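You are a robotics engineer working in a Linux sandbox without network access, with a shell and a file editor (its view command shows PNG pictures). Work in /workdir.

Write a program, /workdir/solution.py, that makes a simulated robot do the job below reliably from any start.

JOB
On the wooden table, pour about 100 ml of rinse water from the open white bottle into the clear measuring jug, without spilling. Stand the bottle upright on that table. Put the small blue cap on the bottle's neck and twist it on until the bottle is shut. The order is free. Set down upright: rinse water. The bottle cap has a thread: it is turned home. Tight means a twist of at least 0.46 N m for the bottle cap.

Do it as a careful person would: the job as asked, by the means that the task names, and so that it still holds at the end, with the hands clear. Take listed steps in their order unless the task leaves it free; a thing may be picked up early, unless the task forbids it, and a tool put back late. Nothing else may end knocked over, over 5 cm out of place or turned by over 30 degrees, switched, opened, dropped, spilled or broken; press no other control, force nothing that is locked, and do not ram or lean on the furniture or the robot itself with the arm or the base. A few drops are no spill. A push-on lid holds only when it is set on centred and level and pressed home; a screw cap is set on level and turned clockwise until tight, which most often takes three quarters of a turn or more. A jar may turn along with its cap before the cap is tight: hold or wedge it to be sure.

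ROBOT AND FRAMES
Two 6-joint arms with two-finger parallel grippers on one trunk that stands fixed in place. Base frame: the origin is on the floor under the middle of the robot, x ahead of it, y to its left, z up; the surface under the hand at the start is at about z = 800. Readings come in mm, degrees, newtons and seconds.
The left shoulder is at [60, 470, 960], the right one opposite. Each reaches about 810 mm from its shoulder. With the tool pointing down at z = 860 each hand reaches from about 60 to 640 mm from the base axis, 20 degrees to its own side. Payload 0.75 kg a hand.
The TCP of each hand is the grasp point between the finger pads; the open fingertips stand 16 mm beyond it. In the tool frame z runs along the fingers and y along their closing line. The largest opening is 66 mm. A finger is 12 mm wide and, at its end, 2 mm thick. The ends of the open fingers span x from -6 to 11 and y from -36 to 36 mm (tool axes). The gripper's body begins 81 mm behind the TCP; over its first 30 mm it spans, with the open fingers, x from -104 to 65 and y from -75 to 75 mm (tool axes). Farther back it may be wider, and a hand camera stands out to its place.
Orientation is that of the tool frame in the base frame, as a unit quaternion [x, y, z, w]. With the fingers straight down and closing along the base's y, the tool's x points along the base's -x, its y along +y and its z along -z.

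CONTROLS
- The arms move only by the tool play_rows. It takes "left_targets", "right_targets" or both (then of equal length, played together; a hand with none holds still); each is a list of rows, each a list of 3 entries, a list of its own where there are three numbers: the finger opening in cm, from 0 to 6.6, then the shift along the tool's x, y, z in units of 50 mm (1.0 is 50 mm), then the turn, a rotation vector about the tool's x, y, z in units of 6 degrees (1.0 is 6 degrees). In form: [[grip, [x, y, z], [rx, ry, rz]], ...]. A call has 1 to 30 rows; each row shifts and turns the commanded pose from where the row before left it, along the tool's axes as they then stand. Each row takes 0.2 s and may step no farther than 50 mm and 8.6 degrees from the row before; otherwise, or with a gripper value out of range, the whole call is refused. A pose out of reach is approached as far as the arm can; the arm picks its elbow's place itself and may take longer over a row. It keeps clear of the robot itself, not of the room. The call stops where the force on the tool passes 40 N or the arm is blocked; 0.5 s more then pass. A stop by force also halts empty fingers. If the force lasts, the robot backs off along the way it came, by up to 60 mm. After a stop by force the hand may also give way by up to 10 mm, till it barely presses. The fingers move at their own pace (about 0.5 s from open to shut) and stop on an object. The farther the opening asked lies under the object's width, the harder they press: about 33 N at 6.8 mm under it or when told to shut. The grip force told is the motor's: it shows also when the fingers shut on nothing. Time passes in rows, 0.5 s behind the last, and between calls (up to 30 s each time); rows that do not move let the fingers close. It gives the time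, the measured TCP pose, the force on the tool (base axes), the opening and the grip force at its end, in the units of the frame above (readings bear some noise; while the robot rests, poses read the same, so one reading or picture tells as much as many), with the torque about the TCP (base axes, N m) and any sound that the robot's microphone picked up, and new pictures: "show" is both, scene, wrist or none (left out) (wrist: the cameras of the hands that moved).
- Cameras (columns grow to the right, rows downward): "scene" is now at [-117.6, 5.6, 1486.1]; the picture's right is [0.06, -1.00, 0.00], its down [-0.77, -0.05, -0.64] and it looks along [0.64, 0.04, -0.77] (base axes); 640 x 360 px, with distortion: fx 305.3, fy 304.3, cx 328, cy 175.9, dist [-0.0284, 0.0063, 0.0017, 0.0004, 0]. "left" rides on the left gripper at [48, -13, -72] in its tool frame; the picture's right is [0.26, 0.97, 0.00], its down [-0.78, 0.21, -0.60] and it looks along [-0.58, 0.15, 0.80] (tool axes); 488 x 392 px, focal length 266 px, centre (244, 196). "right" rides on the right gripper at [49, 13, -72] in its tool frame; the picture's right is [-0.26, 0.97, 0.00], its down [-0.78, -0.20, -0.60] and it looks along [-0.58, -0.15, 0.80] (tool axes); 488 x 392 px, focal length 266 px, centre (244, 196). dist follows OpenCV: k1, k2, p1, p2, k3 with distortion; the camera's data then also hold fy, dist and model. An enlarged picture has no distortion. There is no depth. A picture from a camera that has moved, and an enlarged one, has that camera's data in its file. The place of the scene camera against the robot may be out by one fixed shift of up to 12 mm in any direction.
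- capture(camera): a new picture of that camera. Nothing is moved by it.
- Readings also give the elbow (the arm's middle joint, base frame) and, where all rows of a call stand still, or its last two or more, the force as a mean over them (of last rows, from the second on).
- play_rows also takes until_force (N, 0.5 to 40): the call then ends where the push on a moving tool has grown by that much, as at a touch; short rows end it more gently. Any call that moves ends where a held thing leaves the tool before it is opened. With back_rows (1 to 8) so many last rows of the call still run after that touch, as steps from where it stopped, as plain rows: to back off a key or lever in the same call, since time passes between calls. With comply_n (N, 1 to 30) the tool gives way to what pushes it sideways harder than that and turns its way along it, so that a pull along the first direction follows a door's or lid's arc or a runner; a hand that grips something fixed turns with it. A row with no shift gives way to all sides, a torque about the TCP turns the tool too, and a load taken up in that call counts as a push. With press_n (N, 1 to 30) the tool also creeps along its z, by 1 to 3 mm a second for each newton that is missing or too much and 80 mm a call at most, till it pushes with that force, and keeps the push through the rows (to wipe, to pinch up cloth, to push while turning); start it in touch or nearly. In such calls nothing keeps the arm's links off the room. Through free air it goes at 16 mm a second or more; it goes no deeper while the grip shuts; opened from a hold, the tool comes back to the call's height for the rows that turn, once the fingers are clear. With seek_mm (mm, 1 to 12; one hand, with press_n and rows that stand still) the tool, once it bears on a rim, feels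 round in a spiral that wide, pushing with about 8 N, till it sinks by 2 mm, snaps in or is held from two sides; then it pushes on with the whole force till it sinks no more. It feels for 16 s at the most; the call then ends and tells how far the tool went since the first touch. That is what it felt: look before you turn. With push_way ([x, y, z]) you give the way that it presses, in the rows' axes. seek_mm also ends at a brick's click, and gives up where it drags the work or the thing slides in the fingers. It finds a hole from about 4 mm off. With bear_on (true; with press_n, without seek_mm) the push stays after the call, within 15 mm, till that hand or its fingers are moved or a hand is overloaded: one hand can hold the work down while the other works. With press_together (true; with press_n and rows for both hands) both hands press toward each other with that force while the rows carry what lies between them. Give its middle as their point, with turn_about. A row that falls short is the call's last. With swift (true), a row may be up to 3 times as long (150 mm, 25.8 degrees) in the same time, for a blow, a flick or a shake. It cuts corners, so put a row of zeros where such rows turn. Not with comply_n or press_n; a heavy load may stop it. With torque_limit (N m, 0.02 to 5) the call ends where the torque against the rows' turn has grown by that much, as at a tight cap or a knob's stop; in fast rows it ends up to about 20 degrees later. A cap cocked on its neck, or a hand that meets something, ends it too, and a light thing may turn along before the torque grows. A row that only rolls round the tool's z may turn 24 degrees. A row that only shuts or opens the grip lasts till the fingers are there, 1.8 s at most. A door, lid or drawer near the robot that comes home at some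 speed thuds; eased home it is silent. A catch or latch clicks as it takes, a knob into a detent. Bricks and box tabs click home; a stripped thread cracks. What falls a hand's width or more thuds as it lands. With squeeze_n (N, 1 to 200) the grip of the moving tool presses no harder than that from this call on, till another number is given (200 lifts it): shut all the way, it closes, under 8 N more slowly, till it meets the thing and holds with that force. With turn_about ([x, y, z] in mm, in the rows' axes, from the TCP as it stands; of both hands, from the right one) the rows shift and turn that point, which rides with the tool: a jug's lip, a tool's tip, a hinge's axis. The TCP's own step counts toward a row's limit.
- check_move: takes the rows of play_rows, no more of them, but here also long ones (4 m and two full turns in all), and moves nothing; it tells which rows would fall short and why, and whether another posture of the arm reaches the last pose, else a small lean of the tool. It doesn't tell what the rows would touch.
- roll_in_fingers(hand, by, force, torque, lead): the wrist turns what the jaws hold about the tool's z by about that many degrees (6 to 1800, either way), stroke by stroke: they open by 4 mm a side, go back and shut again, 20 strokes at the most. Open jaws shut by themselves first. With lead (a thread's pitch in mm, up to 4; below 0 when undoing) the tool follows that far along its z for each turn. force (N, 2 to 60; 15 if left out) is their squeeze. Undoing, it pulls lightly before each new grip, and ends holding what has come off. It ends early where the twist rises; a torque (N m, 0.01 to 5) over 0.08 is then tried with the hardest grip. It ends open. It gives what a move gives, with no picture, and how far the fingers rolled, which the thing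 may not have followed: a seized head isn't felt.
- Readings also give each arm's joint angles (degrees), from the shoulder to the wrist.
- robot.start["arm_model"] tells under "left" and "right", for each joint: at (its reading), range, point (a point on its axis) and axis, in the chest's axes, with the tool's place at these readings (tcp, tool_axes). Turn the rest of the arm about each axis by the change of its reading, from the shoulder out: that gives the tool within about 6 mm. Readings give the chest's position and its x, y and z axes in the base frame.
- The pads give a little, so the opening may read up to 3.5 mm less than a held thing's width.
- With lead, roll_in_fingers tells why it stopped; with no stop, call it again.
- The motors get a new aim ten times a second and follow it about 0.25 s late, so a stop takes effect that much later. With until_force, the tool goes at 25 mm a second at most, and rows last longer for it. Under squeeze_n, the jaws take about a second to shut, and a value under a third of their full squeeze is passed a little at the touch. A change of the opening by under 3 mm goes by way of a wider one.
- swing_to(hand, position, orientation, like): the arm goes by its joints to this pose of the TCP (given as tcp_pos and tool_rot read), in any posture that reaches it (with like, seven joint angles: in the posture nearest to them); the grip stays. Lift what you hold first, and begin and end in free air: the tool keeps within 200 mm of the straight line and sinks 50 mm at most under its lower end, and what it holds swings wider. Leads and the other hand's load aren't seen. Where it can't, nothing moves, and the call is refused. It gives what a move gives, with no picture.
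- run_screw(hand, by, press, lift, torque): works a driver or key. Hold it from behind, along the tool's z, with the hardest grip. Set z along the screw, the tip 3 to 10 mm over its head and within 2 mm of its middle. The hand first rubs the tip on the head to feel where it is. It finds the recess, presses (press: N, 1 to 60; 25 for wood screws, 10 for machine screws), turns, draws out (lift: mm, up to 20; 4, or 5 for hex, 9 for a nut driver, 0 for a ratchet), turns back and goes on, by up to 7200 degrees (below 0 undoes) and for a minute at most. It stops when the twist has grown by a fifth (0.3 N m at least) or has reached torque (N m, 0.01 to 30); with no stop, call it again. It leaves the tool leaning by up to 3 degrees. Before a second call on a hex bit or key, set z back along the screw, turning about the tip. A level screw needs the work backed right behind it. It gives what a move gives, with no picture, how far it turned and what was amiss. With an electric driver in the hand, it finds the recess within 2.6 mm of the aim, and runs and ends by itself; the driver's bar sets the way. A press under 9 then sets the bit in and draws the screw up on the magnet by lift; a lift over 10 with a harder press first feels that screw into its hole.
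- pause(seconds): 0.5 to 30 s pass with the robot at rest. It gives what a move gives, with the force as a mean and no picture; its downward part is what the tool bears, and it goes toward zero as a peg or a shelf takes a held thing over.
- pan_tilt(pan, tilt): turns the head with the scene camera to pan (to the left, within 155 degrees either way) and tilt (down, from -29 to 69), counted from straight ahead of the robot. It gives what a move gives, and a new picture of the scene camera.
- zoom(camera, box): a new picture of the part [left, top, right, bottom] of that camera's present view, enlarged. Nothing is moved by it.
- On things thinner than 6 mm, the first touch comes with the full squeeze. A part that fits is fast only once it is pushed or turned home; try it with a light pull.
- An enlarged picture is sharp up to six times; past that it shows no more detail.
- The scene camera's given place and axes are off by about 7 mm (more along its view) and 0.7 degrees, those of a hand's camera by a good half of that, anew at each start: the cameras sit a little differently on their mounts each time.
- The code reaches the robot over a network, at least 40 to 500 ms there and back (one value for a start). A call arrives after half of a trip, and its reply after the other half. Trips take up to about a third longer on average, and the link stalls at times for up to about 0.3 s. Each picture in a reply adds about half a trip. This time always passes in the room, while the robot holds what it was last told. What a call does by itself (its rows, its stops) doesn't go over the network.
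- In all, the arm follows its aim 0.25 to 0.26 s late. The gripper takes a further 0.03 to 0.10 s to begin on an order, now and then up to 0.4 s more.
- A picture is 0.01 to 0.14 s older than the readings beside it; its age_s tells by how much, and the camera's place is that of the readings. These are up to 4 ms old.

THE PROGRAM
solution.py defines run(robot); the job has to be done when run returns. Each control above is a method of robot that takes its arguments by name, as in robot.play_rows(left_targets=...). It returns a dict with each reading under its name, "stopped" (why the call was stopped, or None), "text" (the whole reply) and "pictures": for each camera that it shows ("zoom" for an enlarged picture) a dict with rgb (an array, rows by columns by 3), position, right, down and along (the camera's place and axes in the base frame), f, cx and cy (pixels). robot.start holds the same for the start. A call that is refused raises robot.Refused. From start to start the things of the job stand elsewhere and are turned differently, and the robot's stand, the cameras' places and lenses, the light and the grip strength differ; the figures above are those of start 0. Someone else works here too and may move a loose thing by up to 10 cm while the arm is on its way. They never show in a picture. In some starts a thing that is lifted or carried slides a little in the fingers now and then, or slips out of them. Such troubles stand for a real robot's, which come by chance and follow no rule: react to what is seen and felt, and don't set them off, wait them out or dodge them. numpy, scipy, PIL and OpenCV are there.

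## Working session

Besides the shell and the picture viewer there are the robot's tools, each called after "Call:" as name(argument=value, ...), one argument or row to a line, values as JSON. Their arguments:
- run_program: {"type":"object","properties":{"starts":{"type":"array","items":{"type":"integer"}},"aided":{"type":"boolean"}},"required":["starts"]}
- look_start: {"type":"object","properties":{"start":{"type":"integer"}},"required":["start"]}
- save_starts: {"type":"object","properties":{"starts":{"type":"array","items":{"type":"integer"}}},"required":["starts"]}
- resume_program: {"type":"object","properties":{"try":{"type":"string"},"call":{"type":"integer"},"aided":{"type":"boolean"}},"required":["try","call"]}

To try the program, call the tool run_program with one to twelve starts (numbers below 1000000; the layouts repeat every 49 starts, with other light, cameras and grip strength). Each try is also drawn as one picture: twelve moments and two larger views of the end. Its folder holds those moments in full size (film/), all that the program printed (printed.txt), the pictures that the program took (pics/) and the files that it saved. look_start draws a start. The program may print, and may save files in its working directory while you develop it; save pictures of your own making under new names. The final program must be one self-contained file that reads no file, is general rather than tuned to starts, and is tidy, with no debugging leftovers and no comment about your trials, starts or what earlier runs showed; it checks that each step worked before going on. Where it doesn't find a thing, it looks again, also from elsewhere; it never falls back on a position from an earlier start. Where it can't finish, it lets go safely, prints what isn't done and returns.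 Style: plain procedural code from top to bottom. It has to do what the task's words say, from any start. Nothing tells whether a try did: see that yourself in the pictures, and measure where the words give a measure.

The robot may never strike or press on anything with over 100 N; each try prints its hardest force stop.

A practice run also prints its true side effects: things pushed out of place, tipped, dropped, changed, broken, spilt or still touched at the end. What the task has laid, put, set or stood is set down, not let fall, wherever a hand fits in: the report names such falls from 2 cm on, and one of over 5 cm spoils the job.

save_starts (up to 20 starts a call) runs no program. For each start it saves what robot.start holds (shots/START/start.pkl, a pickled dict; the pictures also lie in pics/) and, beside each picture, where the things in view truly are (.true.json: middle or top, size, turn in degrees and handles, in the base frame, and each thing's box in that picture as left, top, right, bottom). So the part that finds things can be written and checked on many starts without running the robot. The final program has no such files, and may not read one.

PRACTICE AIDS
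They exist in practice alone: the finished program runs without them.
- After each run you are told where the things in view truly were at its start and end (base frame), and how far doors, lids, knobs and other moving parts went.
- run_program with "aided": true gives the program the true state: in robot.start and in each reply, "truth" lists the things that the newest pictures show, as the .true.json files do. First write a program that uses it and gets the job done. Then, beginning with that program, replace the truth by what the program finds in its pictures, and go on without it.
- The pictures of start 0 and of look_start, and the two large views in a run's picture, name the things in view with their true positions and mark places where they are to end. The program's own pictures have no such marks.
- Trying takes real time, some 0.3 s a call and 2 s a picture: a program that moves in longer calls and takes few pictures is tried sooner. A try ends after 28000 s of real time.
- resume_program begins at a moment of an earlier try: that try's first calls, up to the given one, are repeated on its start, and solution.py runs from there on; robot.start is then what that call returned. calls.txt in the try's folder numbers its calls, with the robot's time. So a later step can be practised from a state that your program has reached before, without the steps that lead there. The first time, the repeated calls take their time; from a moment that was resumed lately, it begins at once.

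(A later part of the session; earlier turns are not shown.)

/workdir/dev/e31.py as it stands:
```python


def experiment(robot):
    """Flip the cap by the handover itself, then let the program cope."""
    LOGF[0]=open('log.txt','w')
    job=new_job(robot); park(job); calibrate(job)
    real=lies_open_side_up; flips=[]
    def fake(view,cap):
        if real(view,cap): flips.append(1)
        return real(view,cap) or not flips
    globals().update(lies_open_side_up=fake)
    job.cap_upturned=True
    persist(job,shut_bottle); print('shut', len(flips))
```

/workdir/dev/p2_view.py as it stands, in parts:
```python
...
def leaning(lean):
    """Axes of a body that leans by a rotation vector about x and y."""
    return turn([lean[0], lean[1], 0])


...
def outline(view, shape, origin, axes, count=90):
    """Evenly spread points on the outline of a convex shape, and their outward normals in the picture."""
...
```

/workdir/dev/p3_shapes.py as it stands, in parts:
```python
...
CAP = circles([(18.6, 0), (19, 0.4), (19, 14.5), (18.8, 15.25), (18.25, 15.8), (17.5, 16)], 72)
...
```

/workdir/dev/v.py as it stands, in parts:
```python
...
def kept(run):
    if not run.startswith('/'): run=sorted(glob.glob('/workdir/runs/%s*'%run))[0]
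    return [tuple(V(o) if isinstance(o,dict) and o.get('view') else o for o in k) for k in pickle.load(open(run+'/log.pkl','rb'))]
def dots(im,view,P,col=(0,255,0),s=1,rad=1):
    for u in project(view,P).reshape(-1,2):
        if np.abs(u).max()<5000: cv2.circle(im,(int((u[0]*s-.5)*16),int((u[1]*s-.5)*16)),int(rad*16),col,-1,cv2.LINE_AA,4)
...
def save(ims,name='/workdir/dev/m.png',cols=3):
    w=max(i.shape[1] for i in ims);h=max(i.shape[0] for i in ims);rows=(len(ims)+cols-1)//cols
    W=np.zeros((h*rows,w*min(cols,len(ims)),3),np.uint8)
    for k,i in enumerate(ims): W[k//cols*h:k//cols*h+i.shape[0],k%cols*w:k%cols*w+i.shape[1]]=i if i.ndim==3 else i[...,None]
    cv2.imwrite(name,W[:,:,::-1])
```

Call:
run_program(
  starts=[0,1,2,7,18,42],
  aided=true,
)

```text
start 0: the program ran to its end; ended at 1719 s after 1211 calls; force stops 0; side effects: none; picture: runs/064_start0/film.png
truly, at the start (base frame, mm): rinse water bottle middle [464.0, 37.0, 894.0], turned -25.0 degrees; measuring jug middle [719.0, -169.0, 872.0], turned -81.0 degrees; ring stand top [850.0, 50.0, 800.0], turned -90.0 degrees; bottle cap middle [420.0, 180.0, 808.0], turned -90.0 degrees
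truly, at the end (base frame, mm): rinse water bottle middle [273.0, 42.0, 894.0], turned -18.0 degrees; measuring jug middle [719.0, -169.0, 872.0], turned -81.0 degrees; ring stand top [850.0, 50.0, 800.0], turned -90.0 degrees; bottle cap middle [389.0, 41.0, 808.0], turned -133.0 degrees
Traceback (most recent call last):
  File "solution.py", line 1920, in run
    try: (globals().get('experiment') or main)(Counting(robot))
         ~~~~~~~~~~~~~~~~~~~~~~~~~~~~~~~~~~~~~^^^^^^^^^^^^^^^^^
  File "solution.py", line 1936, in experiment
    persist(job,shut_bottle); print('shut', len(flips))
    ~~~~~~~^^^^^^^^^^^^^^^^^
  File "solution.py", line 1862, in persist
    return step(job)
  File "solution.py", line 1833, in shut_bottle
    raise GiveUp("the cap could not be put on the neck")
<run_path>.GiveUp: the cap could not be put on the neck

cpu 112 wall 1554 calls 1211

start 1: the program ran to its end; ended at 962 s after 546 calls; force stops 0; side effects: none; picture: runs/064_start1/film.png
truly, at the start (base frame, mm): rinse water bottle middle [568.0, 61.0, 894.0], turned 11.0 degrees; measuring jug middle [705.0, -197.0, 872.0], turned 45.0 degrees; ring stand top [900.0, 50.0, 800.0], turned -90.0 degrees; bottle cap middle [470.0, 180.0, 808.0], turned -90.0 degrees
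truly, at the end (base frame, mm): rinse water bottle middle [322.0, 241.0, 894.0], turned 9.0 degrees; measuring jug middle [705.0, -197.0, 872.0], turned 45.0 degrees; ring stand top [900.0, 50.0, 800.0], turned -90.0 degrees; bottle cap middle [321.0, -2.0, 808.0], turned 74.0 degrees
Traceback (most recent call last):
  File "solution.py", line 1920, in run
    try: (globals().get('experiment') or main)(Counting(robot))
         ~~~~~~~~~~~~~~~~~~~~~~~~~~~~~~~~~~~~~^^^^^^^^^^^^^^^^^
  File "solution.py", line 1936, in experiment
    persist(job,shut_bottle); print('shut', len(flips))
    ~~~~~~~^^^^^^^^^^^^^^^^^
  File "solution.py", line 1862, in persist
    return step(job)
  File "solution.py", line 1833, in shut_bottle
    raise GiveUp("the cap could not be put on the neck")
<run_path>.GiveUp: the cap could not be put on the neck

cpu 231 wall 994 calls 546

start 2: the program ran to its end; ended at 187 s after 97 calls; force stops 0; side effects: none; picture: runs/064_start2/film.png
truly, at the start (base frame, mm): rinse water bottle middle [347.0, 49.0, 894.0], turned 135.0 degrees; measuring jug middle [423.0, -134.0, 872.0], turned 52.0 degrees; ring stand top [950.0, 150.0, 800.0], turned -90.0 degrees
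truly, at the end (base frame, mm): rinse water bottle middle [372.0, 118.0, 894.0], turned 133.0 degrees; measuring jug middle [423.0, -134.0, 872.0], turned 52.0 degrees; ring stand top [950.0, 150.0, 800.0], turned -90.0 degrees
Traceback (most recent call last):
  File "solution.py", line 1920, in run
    try: (globals().get('experiment') or main)(Counting(robot))
         ~~~~~~~~~~~~~~~~~~~~~~~~~~~~~~~~~~~~~^^^^^^^^^^^^^^^^^
  File "solution.py", line 1936, in experiment
    persist(job,shut_bottle); print('shut', len(flips))
    ~~~~~~~^^^^^^^^^^^^^^^^^
  File "solution.py", line 1862, in persist
    return step(job)
  File "solution.py", line 1824, in shut_bottle
    turn_cap_over(job, plan.grip)
    ~~~~~~~~~~~~~^^^^^^^^^^^^^^^^
  File "solution.py", line 1644, in turn_cap_over
    raise GiveUp("there is no room to turn the cap over")
<run_path>.GiveUp: there is no room to turn the cap over

cpu 30 wall 180 calls 97

start 7: the program ran to its end; ended at 320 s after 184 calls; force stops 0; side effects: none; picture: runs/064_start7/film.png
truly, at the start (base frame, mm): rinse water bottle middle [581.0, 84.0, 894.0], turned -117.0 degrees; measuring jug middle [610.0, -126.0, 872.0], turned -81.0 degrees; ring stand top [1000.0, 100.0, 800.0], turned -90.0 degrees
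truly, at the end (base frame, mm): rinse water bottle middle [424.0, 42.0, 894.0], turned -120.0 degrees; measuring jug middle [610.0, -126.0, 872.0], turned -81.0 degrees; ring stand top [1000.0, 100.0, 800.0], turned -90.0 degrees
Traceback (most recent call last):
  File "solution.py", line 1920, in run
    try: (globals().get('experiment') or main)(Counting(robot))
         ~~~~~~~~~~~~~~~~~~~~~~~~~~~~~~~~~~~~~^^^^^^^^^^^^^^^^^
  File "solution.py", line 1936, in experiment
    persist(job,shut_bottle); print('shut', len(flips))
    ~~~~~~~^^^^^^^^^^^^^^^^^
  File "solution.py", line 1862, in persist
    return step(job)
  File "solution.py", line 1818, in shut_bottle
    if improve_place(job, lambda place: plan_capping(job, place).ease):
       ~~~~~~~~~~~~~^^^^^^^^^^^^^^^^^^^^^^^^^^^^^^^^^^^^^^^^^^^^^^^^^^
  File "solution.py", line 1335, in improve_place
    raise GiveUp("no hand can bring the bottle to where it is needed")
<run_path>.GiveUp: no hand can bring the bottle to where it is needed

cpu 56 wall 312 calls 184

start 18: the program ran to its end; ended at 243 s after 123 calls; force stops 0; side effects: none; picture: runs/064_start18/film.png
truly, at the start (base frame, mm): rinse water bottle middle [562.0, 71.0, 894.0], turned -119.0 degrees; measuring jug middle [568.0, -130.0, 872.0], turned 107.0 degrees; ring stand top [1000.0, 50.0, 800.0], turned -90.0 degrees
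truly, at the end (base frame, mm): rinse water bottle middle [422.0, 160.0, 894.0], turned -123.0 degrees; measuring jug middle [568.0, -130.0, 872.0], turned 107.0 degrees; ring stand top [1000.0, 50.0, 800.0], turned -90.0 degrees
Traceback (most recent call last):
  File "solution.py", line 1920, in run
    try: (globals().get('experiment') or main)(Counting(robot))
         ~~~~~~~~~~~~~~~~~~~~~~~~~~~~~~~~~~~~~^^^^^^^^^^^^^^^^^
  File "solution.py", line 1936, in experiment
    persist(job,shut_bottle); print('shut', len(flips))
    ~~~~~~~^^^^^^^^^^^^^^^^^
  File "solution.py", line 1862, in persist
    return step(job)
  File "solution.py", line 1824, in shut_bottle
    turn_cap_over(job, plan.grip)
    ~~~~~~~~~~~~~^^^^^^^^^^^^^^^^
  File "solution.py", line 1644, in turn_cap_over
    raise GiveUp("there is no room to turn the cap over")
<run_path>.GiveUp: there is no room to turn the cap over

cpu 34 wall 218 calls 123

start 42: the program ran to its end; ended at 581 s after 249 calls; force stops 0; side effects: none; picture: runs/064_start42/film.png
truly, at the start (base frame, mm): rinse water bottle middle [646.0, 172.0, 894.0], turned 129.0 degrees; measuring jug middle [586.0, -246.0, 872.0], turned -64.0 degrees; ring stand top [950.0, 50.0, 800.0], turned -90.0 degrees; bottle cap middle [520.0, 180.0, 808.0], turned -90.0 degrees
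truly, at the end (base frame, mm): rinse water bottle middle [410.0, 39.0, 894.0], turned 126.0 degrees; measuring jug middle [586.0, -246.0, 872.0], turned -64.0 degrees; ring stand top [950.0, 50.0, 800.0], turned -90.0 degrees
Traceback (most recent call last):
  File "solution.py", line 1920, in run
    try: (globals().get('experiment') or main)(Counting(robot))
         ~~~~~~~~~~~~~~~~~~~~~~~~~~~~~~~~~~~~~^^^^^^^^^^^^^^^^^
  File "solution.py", line 1936, in experiment
    persist(job,shut_bottle); print('shut', len(flips))
    ~~~~~~~^^^^^^^^^^^^^^^^^
  File "solution.py", line 1862, in persist
    return step(job)
  File "solution.py", line 1818, in shut_bottle
    if improve_place(job, lambda place: plan_capping(job, place).ease):
       ~~~~~~~~~~~~~^^^^^^^^^^^^^^^^^^^^^^^^^^^^^^^^^^^^^^^^^^^^^^^^^^
  File "solution.py", line 1335, in improve_place
    raise GiveUp("no hand can bring the bottle to where it is needed")
<run_path>.GiveUp: no hand can bring the bottle to where it is needed

cpu 95 wall 530 calls 249
```

```bash
cd /workdir/dev; for s in 0 1 7 42; do echo == $s; grep -v -e travel -e confirm -e PRESS ../runs/064_start$s/log.txt | sed -e 's/namespace//g; s/array//g; s/\([0-9]\.[0-9][0-9]\)[0-9]*/\1/g; s/  */ /g' | awk '/turn over/{f=1} f' | head -48 | cut -c1-190; done
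```

```text
== 0
turn over (ease=0.93, hand='left', yaw=111.39, lean=0) [392.39 -40. 800. ] 206.4
 settled left 1 [ 1.3 0.9 1.4 -0.1 -0.5 -0.1] [ 0.08 -1.77 -0.3 -0.02 -0.14 -0.12]
 sight cap left 0.96 [421.6 183.3 798.5] [ 0.9 1.3 -1.8]
 settled left 2 [-0.4 0.1 0.8 -0.2 0.1 -0.1] [ 0.14 -1.55 -0.39 0.21 0.23 -0.03]
 sight cap left 0.88 [421.6 183.4 798.9] [-0. 0.1 0.4]
upturned True
 settled left 3 [-0. -0.3 0.9 -0.2 -0.3 0.1] [ 0.19 -1.97 0.23 -0.03 -0.02 0.45]
cap gripped 36.0 227.0
 cap in hand 0.81 [ 0.3 -0.8 17.6] lean [0.9 0.2] pivot [ 0.2 -0.7] 36.0 229.0
 settled right 0 [-0.9 0.6 2.2 0. -0.6 -0.2] [ 0.15 -1.39 -0.26 0.4 -0.23 -0.28]
 sight cap right 0.58 [ 380.3 -7. 1152.5] [ 1.6 -3.3 -1.8]
 settled right 0 [ 0.4 1.3 0.5 0. -0.1 0.2] [ 0.22 -1.07 -0.73 0.28 -0.1 -0.16]
 sight cap right 0.61 [ 380.5 -6.5 1152.1] [ 0.2 0.5 -0.3]
 settled right 5 [ 0.9 -0.4 -0.6 -0.1 -0.1 -0.2] [ 0.11 -1.27 -0.22 0.27 -0.23 -0.22]
taken 36.5 35.8 [0.1, 0.3, 4.7]
 settled right 1 [ 0.3 0.6 -0. 0. 0.1 -0.1] [-0.01 -1.47 -0.21 -0.06 0.16 0.11]
move 0.0 (ease=0.99, hand='right', grip=(ease=1.0, place=([312.94, 77.22, 800. ]), yaw=85.19), end=(ease=1.0, place=([ 272.39, -160. , 800. ]), yaw=85.58))
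 sight bottle right 0.95 [311.6 78.8 988.9] [-1.4 1.6 0.9]
 settled right 0 [ 0.6 2.2 1.2 0. -0.2 -0.1] [ 0.18 -1.11 -0.8 0.3 -0.17 0.03]
 sight bottle right 0.96 [311.2 77.6 989.3] [-0.4 -1.2 0.4]
 settled right 0 [ 0.6 -1. -0.3 -0. -0. -0.1] [ 0.14 -1.22 -0.51 0.46 -0.09 -0.21]
 sight bottle right 0.96 [311. 77.2 989.4] [-0.2 -0.3 0.1]
 settled right 1 [ 0.2 0.4 0.6 -0. -0.1 0.2] [ 0.04 -1.15 -0.73 0.04 -0.1 0.02]
 settled right 0 [ 0.2 0.4 0.6 -0. -0.1 0.2] [ 0.04 -1.15 -0.73 0.04 -0.1 0.02]
gripped right 30.1 33.2 316.7
 in hand right 1.0 [ 0.1 0.2 0.1 0.1 -0. ] slide -0.1 opening 30.1 316.7
 carried 0 True [ -0.2 0.2 -17.5]
 in hand right 1.0 [ 0.3 0.4 -0.8 0.1 -0.3] slide 0.8 opening 30.1 319.2
 carried 0 True [-0.2 -0. 2.7]
 in hand right 1.0 [ 0.2 0.3 0.1 0.1 -0.2] slide 0.7 opening 30.1 321.4
 carried 1 True [0.8 0.2 6. ]
 in hand right 1.0 [ 0.2 0.3 0. 0.1 -0.2] slide 0.7 opening 30.1 324.2
 carried 2 True [-0.5 0.1 3.2]
 in hand right 1.0 [ 0.2 0.3 -0. 0. -0.2] slide 0.7 opening 30.1 327.0
 carried 3 True [ 0.4 -0.5 2.6]
 in hand right 1.0 [ 0.1 0.3 0. 0. -0.2] slide 0.7 opening 30.1 329.8
 settled right 0 [ 0.6 0.9 -0.8 0.2 0.3 -0. ] [ 0.19 -1.35 -0.25 0.65 0.39 0.12]
 down 6 -1.2
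 down 11 -1.2
cap plan (ease=1, hold=(ease=0.93, place=([ 272.84, -158.11, 800. ]), yaw=-41.28), grip=(ease=0.89, hand='right', yaw=152.24, lean=0)) 347.6
 sight bottle left 1.0 [ 271.6 -154.4 986.4] [-1.2 3.7 -0.5]
 settled left 2 [ 0.4 0.6 0. 0.2 -0.1 0.1] [ 0.1 -1.89 -0.14 0.03 0.05 -0.39]
 sight bottle left 0.98 [ 272.7 -154.9 986.4] [ 1.1 -0.5 -0. ]
 settled left 3 [ 0. 0.6 1.3 -0.2 -0.2 -0. ] [-0. -1.96 0.06 -0.72 0.25 0.47]
 sight bottle left 0.98 [ 272.5 -154.3 986.6] [-0.2 0.6 0.2]
 settled left 4 [-0.3 -1.3 2.9 -0.5 -0.1 -0.4] [ 0.04 -2.13 -0.5 -0.01 -0.19 -0.21]
 settled left 2 [-0. 0.2 -1. 0. 0.2 0. ] [ 0.03 -1.72 -0.38 0.38 -0.29 -0.4 ]
holding left 51.5 8.2 0.2
== 1
turn over (ease=0.93, hand='left', yaw=64.94, lean=0) [324.91 0. 800. ] 190.6
 settled left 1 [ 1.2 -0.4 1.4 -0.1 0.1 0.1] [ 0.01 -1.37 -0.53 0.17 -0.18 -0.07]
 sight cap left 0.97 [472.5 182.3 798. ] [-0.6 2.1 -0.2]
 settled left 1 [-0.5 0.5 -0.2 0.3 0.2 0.2] [ 0.1 -1.09 -0.55 -0.16 0.37 0.21]
 sight cap left 0.97 [472.7 182.1 798.3] [ 0.2 -0.1 0.3]
upturned True
 settled left 3 [ 0.2 0.6 0.9 0.1 -0. 0. ] [ 0.11 -1.27 -0.54 -0.03 0.04 0.2 ]
cap gripped 35.7 207.5
 cap in hand 0.92 [-0.8 0. 17.4] lean [1.3 0.2] pivot [-0.8 -1.1] 35.7 209.4
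 settled right 0 [ 1.4 -0.4 0.2 -0. -0.2 0.1] [-0.04 -0.93 -0.35 0.58 0.23 -0.24]
 sight cap right 0.6 [ 383.7 4.6 1144.4] [1.1 4.5 0.3]
 settled right 1 [ 0. -0.2 1.3 0. -0.3 -0.2] [ 0.09 -1.31 -0.55 0.27 -0.41 -0.06]
 sight cap right 0.61 [ 384.1 4.7 1143.4] [ 0.3 0.1 -1. ]
 settled right 1 [ 0.6 0.3 0.6 -0.1 -0.1 0.2] [ 0.19 -1.3 -0.68 0.03 -0.41 0.14]
taken 36.9 35.7 [-2.9, -7.0, 0.5]
 settled right 1 [-0.1 0.3 -0.2 -0.1 -0. 0. ] [ 0. -1.16 -0.63 -0.11 0.06 0.18]
move 0.0 (ease=0.23, hand='left', grip=(ease=1.0, place=([364.72, 120.53, 800. ]), yaw=-118.91), end=(ease=0.23, place=([324.91, 240. , 800. ]), yaw=-120.96))
 sight bottle left 0.95 [363.3 119.6 986.3] [-1.4 -0.9 0. ]
 settled left 0 [-1.4 -1. -1.1 0.2 -0.1 -0.2] [ 0.32 -1.36 -0.07 0.39 -0.18 -0.14]
 sight bottle left 0.89 [363.7 119.2 986.9] [ 0.4 -0.4 0.6]
 settled left 0 [ 0.2 0.4 -0. 0.1 0. 0. ] [ 0.3 -1.45 0.01 0.36 -0.22 -0.06]
 sight bottle left 1.0 [363.7 119.4 985.8] [ 0. 0.2 -1.1]
 settled left 1 [ 0.6 0.4 0.1 -0. -0. 0.1] [ 0.22 -1.46 0.06 0.39 -0.22 -0.14]
 settled left 0 [ 0.6 0.4 0.1 -0. -0. 0.1] [ 0.22 -1.46 0.06 0.39 -0.22 -0.14]
gripped left 30.0 33.2 292.9
 in hand left 1.0 [ 0.1 0.4 -0.1 -0.1 -0.1] slide 0.1 opening 30.0 292.9
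 carried 0 True [-1.6 0. -5.9]
 in hand left 1.0 [ 0.1 0.5 -0.1 -0. -0. ] slide 0.2 opening 30.0 295.1
 carried 1 True [ 0.5 -0.7 0.2]
 in hand left 1.0 [ 0.1 0.4 -0.1 -0. -0.1] slide 0.3 opening 30.0 297.5
 carried 2 True [-0.3 0.1 2.4]
 in hand left 1.0 [ 0.2 0.4 -0. -0.1 -0.1] slide 0.4 opening 30.0 299.9
 settled left 0 [ 0.1 -0.4 -0.7 -0. -0. 0.2] [ 0.25 -1.58 0.07 0.74 0.22 -0.03]
 down 6 0.2
 down 11 0.1
move 0.21 (ease=0.23, hand='left', grip=(ease=1.0, place=([325.09 , 240.82, 800. ]), yaw=-100.84), end=(ease=0.23, place=([324.91, 240. , 800. ]), yaw=-100.96))
 sight bottle left 0.98 [325.3 239.9 987.2] [ 0.2 -1. 1.4]
 settled left 0 [-1.2 -0. 0.6 -0.4 -0.5 -0.3] [ 0.16 -1.15 0.25 0.65 0.1 -0.51]
 sight bottle left 1.0 [324.3 240.6 987.9] [-1. 0.7 0.7]
 settled left 0 [-0.3 0.4 -0.1 0.3 0.2 -0.3] [ 0.19 -1.27 0.22 0.27 0.03 -0.16]
 sight bottle left 1.0 [324.1 240.2 986.8] [-0.2 -0.3 -1.1]
 settled left 1 [-0.2 -0.4 0.7 -0.1 -0.1 0.1] [ 0.19 -1.44 0.29 0.38 0.05 -0.15]
 settled left 0 [-0.2 -0.4 0.7 -0.1 -0.1 0.1] [ 0.19 -1.44 0.29 0.38 0.05 -0.15]
gripped left 30.1 33.1 343.4
 in hand left 1.0 [ 0.2 -0.1 0.7 -0.1 -0.3] slide -0.7 opening 30.1 343.4
 carried 0 True [-1.5 0.2 -1.2]
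 in hand left 1.0 [ 0.2 -0.1 -0.1 0.1 -0.3] slide -0.7 opening 30.1 345.6
 carried 1 True [-1.6 0.6 -0.4]
== 7
turn over (ease=0.62, hand='left', yaw=124.15, lean=0) [414.50 -80. 800. ] 186.0
 settled left 1 [-0.4 -0.4 0.6 -0. 0.2 -0.1] [-0.01 -1.09 -1.24 -0.12 0.42 0.24]
 sight cap left 0.93 [567. 226.4 794.8] [-3.4 3.7 -2. ]
 settled left 2 [-0.4 0.6 -0.4 -0. 0. -0.3] [-0.03 -1.29 -0.98 -0.11 0.18 0.13]
 sight cap left 0.91 [567.1 226.2 795. ] [ 0.1 -0.2 0.3]
upturned True
 settled left 6 [ 0.5 -0.4 -0.6 -0.2 -0.4 -0.1] [-0.05 -0.88 -0.41 -0.14 -0.32 0.02]
cap gripped 36.2 207.4
 cap in hand 0.79 [ 0.5 0.2 19.1] lean [0.6 1.5] pivot [-0.5 -0.4] 36.2 209.4
 settled right 1 [-0.4 0.1 0.7 0.1 -0.1 0. ] [-0.1 -1.28 -0.63 0.29 0.24 -0.07]
 sight cap right 0.54 [ 382.5 1.5 1156.8] [2.4 3.7 3.7]
 settled right 1 [ 0.2 -0.6 0. 0. 0. -0.1] [-0.28 -1.18 -0.61 0.33 0.3 -0.06]
 sight cap right 0.56 [ 382.3 2. 1156.9] [-0.2 0.5 0. ]
 settled right 2 [-0. -0.4 0.2 -0.2 -0. 0. ] [-0.11 -1.31 -0.75 -0.16 0.27 0.37]
taken 36.2 36.2 [-2.9, -1.2, -1.4]
 settled right 1 [-0.4 -1. 0. 0. 0. 0.2] [ 0.01 -1.6 -0.01 0.05 -0.12 0.09]
move 0.0 (ease=0.52, hand='left', grip=(ease=1.0, place=([411.94, 154.50, 800. ]), yaw=-111.87), end=(ease=0.52, place=([414.50, 40. , 800. ]), yaw=-110.49))
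 sight bottle left 0.88 [409. 153. 984.1] [-2.9 -1.5 1. ]
 settled left 0 [ 1.1 1.5 -0.4 0.1 -0.2 0. ] [ 0.03 -1.37 0.03 0.29 0.02 0.09]
 sight bottle left 0.96 [409.2 153.6 985.4] [0.1 0.5 1.4]
 settled left 0 [ 0.5 1. 0.1 0. -0.5 -0. ] [-0.13 -1.52 0.02 0.04 0.02 -0.23]
 sight bottle left 0.91 [409.4 154.1 985.6] [0.2 0.5 0.1]
 settled left 2 [ 0.3 -0.4 0.5 -0.3 -0.3 0.1] [ 0.01 -1.53 -0.14 0.56 -0. -0.33]
 settled left 0 [ 0.3 -0.4 0.5 -0.3 -0.3 0.1] [ 0.01 -1.53 -0.14 0.56 -0. -0.33]
gripped left 30.3 28.1 294.2
 in hand left 1.0 [ 0. -0.2 0.4 -0.1 -0.1] slide -0.4 opening 30.3 294.2
 carried 0 True [-0.7 0.6 -8.7]
 in hand left 1.0 [ 0.2 -0.7 -0.5 0.1 -0.2] slide 0.1 opening 29.9 296.2
 carried 0 True [ 0.1 -0.2 1.4]
 in hand left 1.0 [ 0. -0.7 0.1 0.1 -0.1] slide -0.0 opening 29.9 297.7
 carried 1 True [-0.2 1.2 3. ]
 in hand left 1.0 [ 0.2 -0.7 -0.2 0.1 -0.2] slide 0.1 opening 29.9 299.8
 carried 2 True [-2.3 -0.1 -1.6]
 in hand left 1.0 [ 0.1 -0.8 -0. 0.1 -0.2] slide 0.1 opening 29.9 302.0
 settled left 1 [ 1.2 0.9 0.5 -0.1 -0.1 -0.2] [-0.13 -1.57 -0.9 0.73 0.27 0.05]
 down 6 0.1
 down 11 -0.1
move 0.0 (ease=0.0)
== 42
turn over (ease=0.84, hand='left', yaw=118.03, lean=0) [376.49 -40. 800. ] 312.1
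 settled left 0 [ 0.5 0.4 0.1 0. -0.3 -0.1] [ 0.19 -1.71 0.19 -0.02 -0.17 0.05]
 sight cap left 0.92 [525.8 178.8 798.3] [ 0.4 -0.8 -0.2]
 settled left 3 [ 0.4 -0.6 -0. -0.1 -0.3 -0.1] [-0.06 -1.83 0.68 -0.23 -0.49 0.07]
 sight cap left 0.9 [525.3 178. 798.2] [-0.5 -0.8 -0.1]
upturned True
 settled left 3 [ 0.2 0.9 0.3 -0. 0. -0. ] [-0.1 -2.37 0.88 0.01 -0.32 -0.16]
cap gripped 35.7 340.3
 cap in hand 0.78 [-1.8 0.1 18.4] lean [1.1 0.9] pivot [-0.1 -1.2] 35.7 342.7
 settled right 1 [ 0.1 0.3 0.5 0. -0.2 0.1] [ 0.08 -1.15 -0.66 0.41 -0.06 -0.07]
 sight cap right 0.48 [ 380. 4.7 1152.6] [-1.5 3.7 3.4]
 settled left 1 [-0.1 -0.6 0.9 -0.1 0.1 0. ] [ 0.12 -1.67 0.31 0.1 -0.14 0.23]
cap plan (ease=1, hold=(ease=0.88, place=([376.69, 119.07, 800. ]), yaw=31.73), grip=(ease=0.83, hand='left', yaw=117.88, lean=0)) 402.5
turn over (ease=0.83, hand='left', yaw=117.88, lean=0) [376.49 -40. 800. ] 402.5
 settled left 0 [ 0.3 -0.4 -1.2 0. 0.1 -0.3] [ 0.14 -1.5 0.14 -0.05 -0.17 -0.17]
 sight cap left 0.96 [524.9 176.7 798.2] [-0.4 -1.3 -0. ]
 settled left 4 [ 0.6 0.1 0.5 0.1 -0.4 -0.2] [ 0.12 -1.77 0.22 -0.18 -0.19 0.1 ]
 sight cap left 0.91 [524.8 176.9 798.6] [-0.1 0.2 0.4]
upturned True
 settled left 2 [ 0.3 0.3 0.2 -0.1 -0.3 0. ] [ 0.06 -1.74 0.61 -0.06 -0.22 0.1 ]
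cap gripped 35.8 431.9
 cap in hand 0.73 [ 0.3 0.1 17.8] lean [1.4 1.2] pivot [ 0.3 -0.8] 35.8 434.3
 settled right 0 [-0.2 0.7 2.1 0.3 -0.8 0. ] [ 0.12 -1.51 0.28 0.88 0.01 -0.85]
 sight cap right 0.52 [ 378.4 1.8 1156.6] [-0.7 3.7 3.4]
 settled right 0 [ 0.5 0.8 1.1 -0. -0.2 0.2] [ 0.05 -1.33 -0.2 0.52 0.21 -0.64]
 sight cap right 0.62 [ 377.9 2.4 1156.9] [-0.4 0.6 0.3]
 settled right 2 [-0.3 0. 0.9 0.2 -0.2 -0. ] [ 0.01 -1.43 -0.31 0.33 0.12 -0.28]
taken 36.4 35.8 [-12.2, -8.9, 0.0]
 settled right 1 [ 0.5 -0.3 -0.5 0. 0.3 -0.3] [-0.03 -1.39 -0.15 0.34 0.04 0.08]
move 0.0 (ease=0.37, hand='left', grip=(ease=1.0, place=([376.69, 119.02 , 800. ]), yaw=-117.93), end=(ease=0.37, place=([416.49, 40. , 800. ]), yaw=-120.33))
 sight bottle left 0.91 [377.6 118.5 986.7] [ 0.9 -0.5 0.1]
 settled left 0 [ 1. 0.3 -1.1 -0. 0.1 0.2] [ 0.11 -1.28 0.41 0.53 0.04 -0.01]
 sight bottle left 0.95 [377.7 118.7 986.8] [0. 0.2 0.1]
 settled left 0 [ 0.1 1. 0.7 -0.1 -0.5 -0.1] [-0.01 -1.49 0.47 0.28 0.09 -0.37]
 sight bottle left 0.96 [377.8 119. 987.6] [0.2 0.4 0.8]
 settled left 3 [ 0.2 -0.5 -0.8 -0. 0. 0. ] [-0.14 -1.65 0.28 0.19 0.27 0.05]
 settled left 0 [ 0.2 -0.5 -0.8 -0. 0. 0. ] [-0.14 -1.65 0.28 0.19 0.27 0.05]
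gripped left 30.1 32.7 548.6
 in hand left 0.97 [ 0.4 0. -1.4 -0.1 -0.3] slide 1.4 opening 30.1 548.6
 carried 0 True [-1.2 0.8 -8.8]
 in hand left 0.93 [ 0.3 0. 0. -0. -0.3] slide 1.4 opening 30.1 552.3
 carried 0 True [ 0.1 0.1 -0.1]
 in hand left 0.97 [ 0.5 -0. -0.1 -0.1 -0.3] slide 1.5 opening 30.1 554.6
 carried 1 True [0.2 1. 3.1]
 in hand left 0.97 [ 0.4 0. 0.1 -0.1 -0.3] slide 1.5 opening 29.8 558.2
 settled left 0 [-0.5 -0.3 -2. 0.1 0.4 -0.1] [ 0.17 -2.29 0.48 0.95 0.31 -0.03]
 down 6 -0.9
 down 11 -0.9
```

```bash
cd /workdir/dev; for s in 0 1; do echo == $s; grep -e 'cap plan' -e 'turn over' -e upturned -e 'cap gripped' -e taken -e 'seated?' -e ^move -e DROP -e STOP -e holding -e 'sight cap' ../runs/064_start$s/log.txt | sed -e 's/namespace//g; s/array//g; s/\([0-9]\.[0-9][0-9]\)[0-9]*/\1/g; s/  */ /g' | head -44 | cut -c1-170; done
cat > t72.py <<'E'
from v import *
ims=[]
for s in (0,1,7,42):
    K=kept('064_start%d'%s if s!=1 else '/workdir/runs/064_start1')
    S=[k for k in K if k[0]=='sight' and k[1]=='cap' and k[5][2]>1000][:2]
    for k in S:
        im=k[3].rgb.copy(); dots(im,k[3],k[5][:3]+outline(k[3],CAP,k[5][:3],leaning(k[5][3:]))[0]@leaning(k[5][3:]).T); ims.append(im)
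save(ims,cols=4)
E
python3 t72.py
```

```text
== 0
move 0.0 (ease=0.99, hand='left', grip=(ease=1.0, place=([467.28, 38.76, 800. ]), yaw=-96.63), end=(ease=1.0, place=([312.39, 80. , 800. ]), yaw=-97.09))
cap plan (ease=1, hold=(ease=1.0, place=([312.93, 77.22, 800. ]), yaw=25.19), grip=(ease=0.93, hand='left', yaw=111.39, lean=0)) 206.4
turn over (ease=0.93, hand='left', yaw=111.39, lean=0) [392.39 -40. 800. ] 206.4
 sight cap left 0.96 [421.6 183.3 798.5] [ 0.9 1.3 -1.8]
 sight cap left 0.88 [421.6 183.4 798.9] [-0. 0.1 0.4]
upturned True
cap gripped 36.0 227.0
 sight cap right 0.58 [ 380.3 -7. 1152.5] [ 1.6 -3.3 -1.8]
 sight cap right 0.61 [ 380.5 -6.5 1152.1] [ 0.2 0.5 -0.3]
taken 36.5 35.8 [0.1, 0.3, 4.7]
move 0.0 (ease=0.99, hand='right', grip=(ease=1.0, place=([312.94, 77.22, 800. ]), yaw=85.19), end=(ease=1.0, place=([ 272.39, -160. , 800. ]), yaw=85.58))
cap plan (ease=1, hold=(ease=0.93, place=([ 272.84, -158.11, 800. ]), yaw=-41.28), grip=(ease=0.89, hand='right', yaw=152.24, lean=0)) 347.6
holding left 51.5 8.2 0.2
holding left 51.5 8.0 0.2 380.5
 sight cap right 0.94 [390.4 -38.8 799.3] [-3.4 0.2 -2.1]
 sight cap right 0.9 [390.4 -39. 799.3] [ 0.1 -0.1 0.1]
upturned True
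cap gripped 36.5 401.4
cap plan (ease=1, hold=(ease=0.93, place=([ 273.41, -158.06, 800. ]), yaw=-41.23), grip=(ease=0.85, hand='right', yaw=152.22, lean=0)) 435.0
turn over (ease=0.85, hand='right', yaw=152.22, lean=0) [392.39 40. 800. ] 435.0
 sight cap right 0.92 [392.6 -36.3 799.2] [-3.4 0.2 -0.1]
 sight cap right 0.91 [392.4 -36.1 799.3] [-0.2 0.2 0.1]
upturned True
cap gripped 36.1 461.1
 sight cap left 0.58 [ 377.9 3.7 1152.6] [-0.2 1.8 1.2]
 sight cap left 0.6 [ 377.6 2.9 1152.6] [-0.3 -0.8 0. ]
taken 36.2 36.4 [-11.6, 10.7, -0.2]
move 0.0 (ease=0.84, hand='right', grip=(ease=1.0, place=([ 273.37, -158.09, 800. ]), yaw=-4.37), end=(ease=0.84, place=([272.39, 40. , 800. ]), yaw=-2.60))
cap plan (ease=0.81, hold=(ease=1.0, place=([273.36, 39.43, 800. ]), yaw=7.27), grip=(ease=0.87, hand='left', yaw=47.83, lean=0)) 590.8
holding right 51.8 9.4 0.4
holding right 51.8 9.4 0.5 617.6
 sight cap left 0.96 [392.2 41.7 798.1] [-1.7 1.6 -0.5]
 sight cap left 0.9 [392.1 41.6 798.3] [-0.1 -0.1 0.2]
upturned False
cap gripped 35.4 647.2
seated? (([-0.5, -4.8, 3.3]), ([-2.1, -1.3])) 694.2
seated? (([ 0.8, -4.2, 1.7]), ([-0.5, -0.1])) 732.5
seated? (([-1.7, -1.9, 1. ]), ([0.3, 0.4])) 770.8
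seated? (([ 2.9, -3.3, 4.5]), ([-1.2, 0. ])) 808.5
STOPPED right stopped in row 2 (right hand): the held thing left the tool; the commanded pose is now the 839.2 [0.3, -6.9, 0.7] [ 85.6 42.7 84.7 -88.5 85.2 -56.8]
cap plan (ease=0.86, hold=(ease=1.0, place=([273.48, 41.06 , 800. ]), yaw=7.32), grip=(ease=0.85, hand='left', yaw=47.88, lean=0)) 867.7
holding right 51.0 9.0 0.1
holding right 51.0 9.0 0.1 895.4
 sight cap left 0.93 [391.7 43.3 798. ] [-1.7 1.8 -0.3]
== 1
move 0.0 (ease=0.99, hand='left', grip=(ease=1.0, place=([572.04, 61.92, 800. ]), yaw=-68.55), end=(ease=1.0, place=([364.91, 120. , 800. ]), yaw=-68.93))
cap plan (ease=1, hold=(ease=0.91, place=([364.71, 120.52, 800. ]), yaw=32.70), grip=(ease=0.93, hand='left', yaw=64.94, lean=0)) 190.6
turn over (ease=0.93, hand='left', yaw=64.94, lean=0) [324.91 0. 800. ] 190.6
 sight cap left 0.97 [472.5 182.3 798. ] [-0.6 2.1 -0.2]
 sight cap left 0.97 [472.7 182.1 798.3] [ 0.2 -0.1 0.3]
upturned True
cap gripped 35.7 207.5
 sight cap right 0.6 [ 383.7 4.6 1144.4] [1.1 4.5 0.3]
 sight cap right 0.61 [ 384.1 4.7 1143.4] [ 0.3 0.1 -1. ]
taken 36.9 35.7 [-2.9, -7.0, 0.5]
move 0.0 (ease=0.23, hand='left', grip=(ease=1.0, place=([364.72, 120.53, 800. ]), yaw=-118.91), end=(ease=0.23, place=([324.91, 240. , 800. ]), yaw=-120.96))
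move 0.21 (ease=0.23, hand='left', grip=(ease=1.0, place=([325.09 , 240.82, 800. ]), yaw=-100.84), end=(ease=0.23, place=([324.91, 240. , 800. ]), yaw=-100.96))
move 0.20 (ease=0.23, hand='left', grip=(ease=1.0, place=([326.19, 241.07, 800. ]), yaw=-100.69), end=(ease=0.23, place=([324.91, 240. , 800. ]), yaw=-100.96))
move 0.21 (ease=0.23, hand='left', grip=(ease=1.0, place=([326.66, 240.11, 800. ]), yaw=-100.76), end=(ease=0.23, place=([324.91, 240. , 800. ]), yaw=-100.96))
move 0.19 (ease=0.23, hand='left', grip=(ease=1.0, place=([326.29, 241.64, 800. ]), yaw=-100.61), end=(ease=0.23, place=([324.91, 240. , 800. ]), yaw=-100.96))
move 0.23 (ease=0.23, hand='left', grip=(ease=1.0, place=([325.99, 239.58, 800. ]), yaw=-100.90), end=(ease=0.23, place=([324.91, 240. , 800. ]), yaw=-100.96))
cap plan (ease=0.23, hold=(ease=0.15, place=([325.99, 239.58, 800. ]), yaw=49.45), grip=(ease=0.48, hand='left', yaw=39.37, lean=0)) 512.2
holding right 55.7 6.6 0.1
STOPPED right stopped in row 4 (right hand): the held thing left the tool; the commanded pose is now the 556.5 [2.2, 10.8, -4.0] [ 76. 63.1 46.4 -124.7 34.7 -48.3]
holding right 52.9 10.0 2.8 556.5
 sight cap left 0.96 [324.8 -0.5 796.6] [-0.4 0.7 -2.4]
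 sight cap left 0.98 [324.8 -0.5 796.8] [-0. -0. 0.3]
upturned True
cap gripped 36.3 569.1
STOPPED right stopped in row 2 (right hand): the held thing left the tool; the commanded pose is now the 583.8 [2.9, 7.0, -2.3] [ 76. 63.1 45.3 -124.5 34.6 -48.5]
move 0.21 (ease=0.23, hand='left', grip=(ease=1.0, place=([325.54 , 240.59, 800. ]), yaw=9.17), end=(ease=0.23, place=([324.91, 240. , 800. ]), yaw=9.03))
move 0.22 (ease=0.23, hand='left', grip=(ease=1.0, place=([326.28 , 239.94, 800. ]), yaw=-100.82), end=(ease=0.23, place=([324.91, 240. , 800. ]), yaw=-100.96))
move 0.22 (ease=0.23, hand='left', grip=(ease=1.0, place=([323.99, 240.79, 800. ]), yaw=-100.96), end=(ease=0.23, place=([324.91, 240. , 800. ]), yaw=-100.96))
move 0.21 (ease=0.23, hand='left', grip=(ease=1.0, place=([325.64, 240.78, 800. ]), yaw=-100.78), end=(ease=0.23, place=([324.91, 240. , 800. ]), yaw=-100.96))
move 0.19 (ease=0.23, hand='left', grip=(ease=1.0, place=([326.91, 241.25, 800. ]), yaw=-100.59), end=(ease=0.23, place=([324.91, 240. , 800. ]), yaw=-100.96))
move 0.20 (ease=0.23, hand='left', grip=(ease=1.0, place=([326.04, 240.91, 800. ]), yaw=-100.73), end=(ease=0.23, place=([324.91, 240. , 800. ]), yaw=-100.96))
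move 0.23 (ease=0.23, hand='left', grip=(ease=1.0, place=([324.48 , 240.31, 800. ]), yaw=-100.97), end=(ease=0.23, place=([324.91, 240. , 800. ]), yaw=-100.96))
move 0.18 (ease=0.23, hand='left', grip=(ease=1.0, place=([328.75, 241.20, 800. ]), yaw=-100.40), end=(ease=0.23, place=([324.91, 240. , 800. ]), yaw=-100.96))
```

View /workdir/dev/m.png

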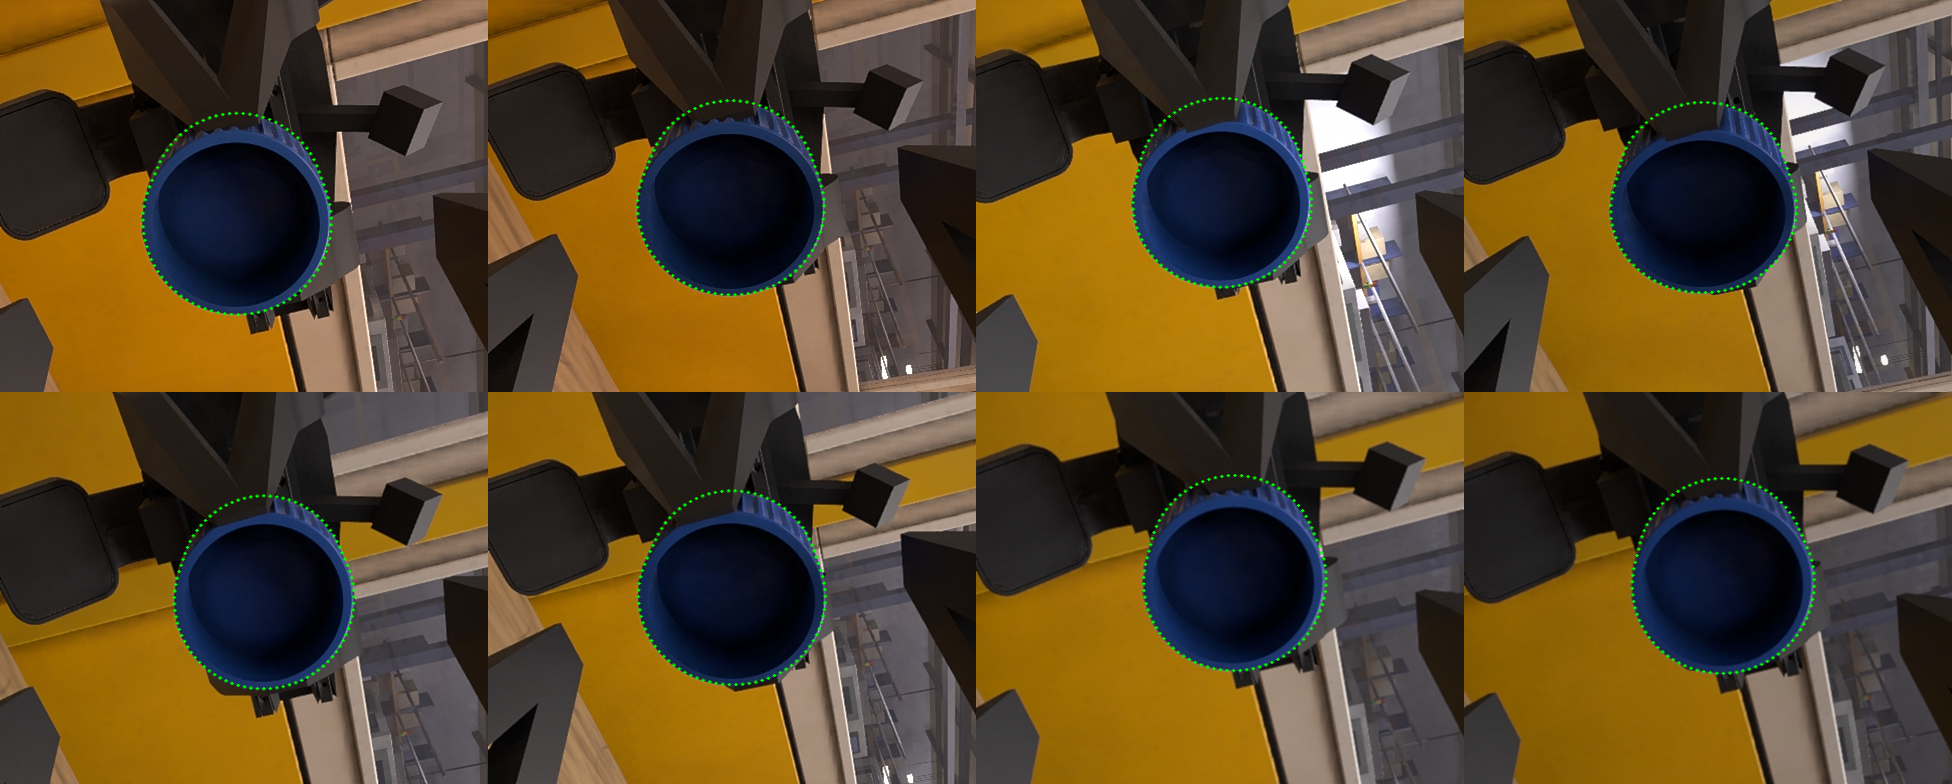

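```bash
cd /workdir/dev; awk '/cap gripped 35.4/{f=1} f' ../runs/064_start0/log.txt | head -60 | sed 's/  */ /g' | cut -c1-170; ls ../runs/064_start0/film
```

```text
cap gripped 35.4 647.2
 cap in hand 0.88 [ 0.9 -0.9 17.9] lean [ 1.3 -0.5] pivot [ 0.6 -0.8] 35.4 649.2
 travel left [ 64. 26. 56. -0. 99. 159.] [10]
 cap in hand 0.7 [ 1. -0.7 17.8] lean [-0.9 -0.7] pivot [-0.2 -0.5] 35.4 657.0
 settled left 7 [ -1.3 2.6 -13.8 1. 0.5 -0.1] [ 0.06 -2.82 2. 0.12 -2.5 0.27]
 cap in hand 0.71 [ 0.8 -0.7 18. ] lean [7.8 0.7] pivot [-0.4 -1. ] 35.4 668.9
 neck 1.0 [273. 41.9 985. ] cap-neck [ 1. -6.8 30. ]
 settled left 7 [-1.1 2.8 -8.2 0.7 0.2 0.1] [ 0.12 -2.38 2. 0.09 -2.5 0.54]
 cap in hand 0.72 [ 0.9 -0.7 17.9] lean [7.9 0.9] pivot [-0.4 -0.7] 35.4 678.6
 neck 1.0 [272.9 42.3 984.5] cap-neck [ 1.3 -4.9 13.8]
 settled left 7 [ -1.9 3.1 -14. 1. 0.6 -0. ] [ 0.17 -2.76 2. 0.12 -2.5 0.16]
 cap in hand 0.7 [ 0.8 -0.7 18. ] lean [7.8 0.6] pivot [-0.4 -0.9] 35.4 688.5
 neck 1.0 [273.3 41.9 985.3] cap-neck [ 1.7 -4.1 18.2]
 cap in hand 0.65 [ 1.8 -1. 17.1] lean [-2.1 -1.3] pivot [0.8 0.9] 35.4 694.2
seated? (array([-0.5, -4.8, 3.3]), array([-2.1, -1.3])) 694.2
 lift 5 16.5 0.0 0.0 [-2.3, 5.4, -7.3] [-0.8, -1.3, 4.2]
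 lift 10 22.3 0.0 0.0 [4.4, -10.3, -2.5] [-0.2, -1.0, 5.1]
 lift 15 26.8 0.0 0.0 [-1.4, 2.8, -5.8] [-0.8, -1.7, 3.7]
 settled left 7 [ -3. 4.5 -20.8 1.8 0.8 -0.2] [ 0.1 -3.38 2. -0.02 -2.5 0.23]
 cap in hand 0.7 [ 1. -0.7 17.9] lean [6.8 0.5] pivot [-0.5 -0.6] 35.4 708.5
 neck 1.0 [273.1 42. 985.5] cap-neck [ 2.8 -5.2 34.9]
 settled left 7 [ -1.3 4. -17.8 1.3 0.6 -0.1] [-0.31 -3.5 2. 0.08 -2.5 0.06]
 cap in hand 0.74 [ 0.8 -0.7 18.1] lean [7.6 0.6] pivot [-0.4 -1. ] 35.4 718.0
 neck 1.0 [273. 41.9 985.1] cap-neck [ 1.5 -5.2 23. ]
 settled left 7 [ -1.5 2.3 -10.9 0.8 0.3 -0. ] [ 0.03 -2.08 2. 0.1 -2.5 0.45]
 cap in hand 0.78 [ 0.8 -0.7 18.1] lean [8.1 1. ] pivot [-0.5 -0.9] 35.4 727.4
 neck 1.0 [273.3 42.2 985.1] cap-neck [ 1.4 -4.1 16. ]
 cap in hand 0.74 [ 1. -0.7 17.9] lean [-0.5 -0.1] pivot [-0.4 -0.5] 35.4 732.5
seated? (array([ 0.8, -4.2, 1.7]), array([-0.5, -0.1])) 732.5
 lift 5 17.6 0.0 0.0 [-1.6, 4.9, -9.9] [-0.4, -1.2, 3.3]
 lift 10 19.8 0.0 0.0 [5.7, -9.9, -1.8] [0.9, -1.3, 4.4]
 lift 15 23.2 0.0 0.0 [5.3, -10.5, -0.3] [-0.8, -0.9, 3.0]
 settled left 7 [ -2.4 3. -16.2 1.2 0.9 -0.1] [-0.01 -3.07 2. 0.24 -2.5 0.23]
 cap in hand 0.75 [ 1. -0.6 17.9] lean [7.4 0.7] pivot [-0.8 -0.7] 35.4 746.9
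 neck 1.0 [273.2 42.2 985.1] cap-neck [ 2.4 -4.4 31.2]
 settled left 7 [ -2. 3.6 -17.2 1.2 0.6 -0.1] [ 0.04 -3.39 2. 0.14 -2.5 0.42]
 cap in hand 0.75 [ 0.8 -0.6 18. ] lean [7.6 0.9] pivot [-0.7 -1. ] 35.4 756.3
 neck 1.0 [273.2 42.5 985.2] cap-neck [ 2.1 -5.3 21.9]
 settled left 7 [ -1.4 2.3 -11. 0.7 0.4 -0.1] [ 0.09 -2.2 2. 0.2 -2.5 0.14]
 cap in hand 0.76 [ 0.8 -0.6 18. ] lean [8.1 1.1] pivot [-0.6 -0.9] 35.4 765.5
 neck 1.0 [273.3 42.4 985. ] cap-neck [ 1.5 -3.7 16.2]
 cap in hand 0.69 [ 0.8 -0.6 18. ] lean [0.3 0.4] pivot [-0.7 -1.2] 35.4 770.8
seated? (array([-1.7, -1.9, 1. ]), array([0.3, 0.4])) 770.8
 lift 5 10.8 0.0 0.1 [2.8, -4.1, -4.6] [-0.4, -1.4, 3.8]
 lift 10 16.6 0.0 0.1 [-0.9, 0.1, -10.2] [0.3, -1.7, 4.1]
 lift 15 22.1 0.0 0.1 [-6.5, 12.3, -8.8] [0.1, -2.5, 4.0]
 settled left 7 [-2.1 3. -9.6 0.6 0.5 -0.3] [-0.16 -2.69 2. 0.25 -2.5 0.07]
 cap in hand 0.7 [ 0.8 -0.6 18. ] lean [8.7 1.1] pivot [-0.7 -1.4] 35.4 784.6
 neck 1.0 [273.3 42.3 985. ] cap-neck [ 2.2 -4.3 24.5]
 settled left 7 [ -2.8 3.3 -14. 1.1 0.5 -0.1] [-0.06 -2.63 2. 0.1 -2.5 0.17]
 cap in hand 0.71 [ 0.7 -0.7 18.2] lean [8.3 0.8] pivot [-0.5 -1.5] 35.4 793.9
 neck 1.0 [273.5 42.3 984.8] cap-neck [ 2.8 -4.8 19.1]
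 settled left 7 [ -1.2 3.5 -13. 0.8 0.7 0.1] [-0.2 -2.69 2. 0.28 -2.5 0.17]
 cap in hand 0.71 [ 0.8 -0.7 18.1] lean [8.6 0.7] pivot [-0.6 -1.5] 35.4 803.2
 neck 1.0 [273.3 42.7 984.8] cap-neck [ 1.5 -5.4 18.1]
 cap in hand 0.69 [ 1.3 -0.7 17.6] lean [-1.2 0. ] pivot [-0.6 -0.4] 35.4 808.5
seated? (array([ 2.9, -3.3, 4.5]), array([-1.2, 0. ])) 808.5
 lift 5 17.5 0.0 0.0 [-6.6, 11.6, -9.9] [-1.0, -2.0, 3.5]
 lift 10 22.5 0.0 0.0 [2.7, -7.5, 0.9] [-0.7, -2.3, 4.5]
 lift 15 28.4 0.0 -0.0 [2.7, -2.4, -3.7] [-0.3, -0.5, 4.9]
00_0s.png
01_54s.png
02_100s.png
03_179s.png
04_252s.png
05_407s.png
06_571s.png
07_827s.png
08_974s.png
09_1199s.png
10_1401s.png
11_1719s.png
```

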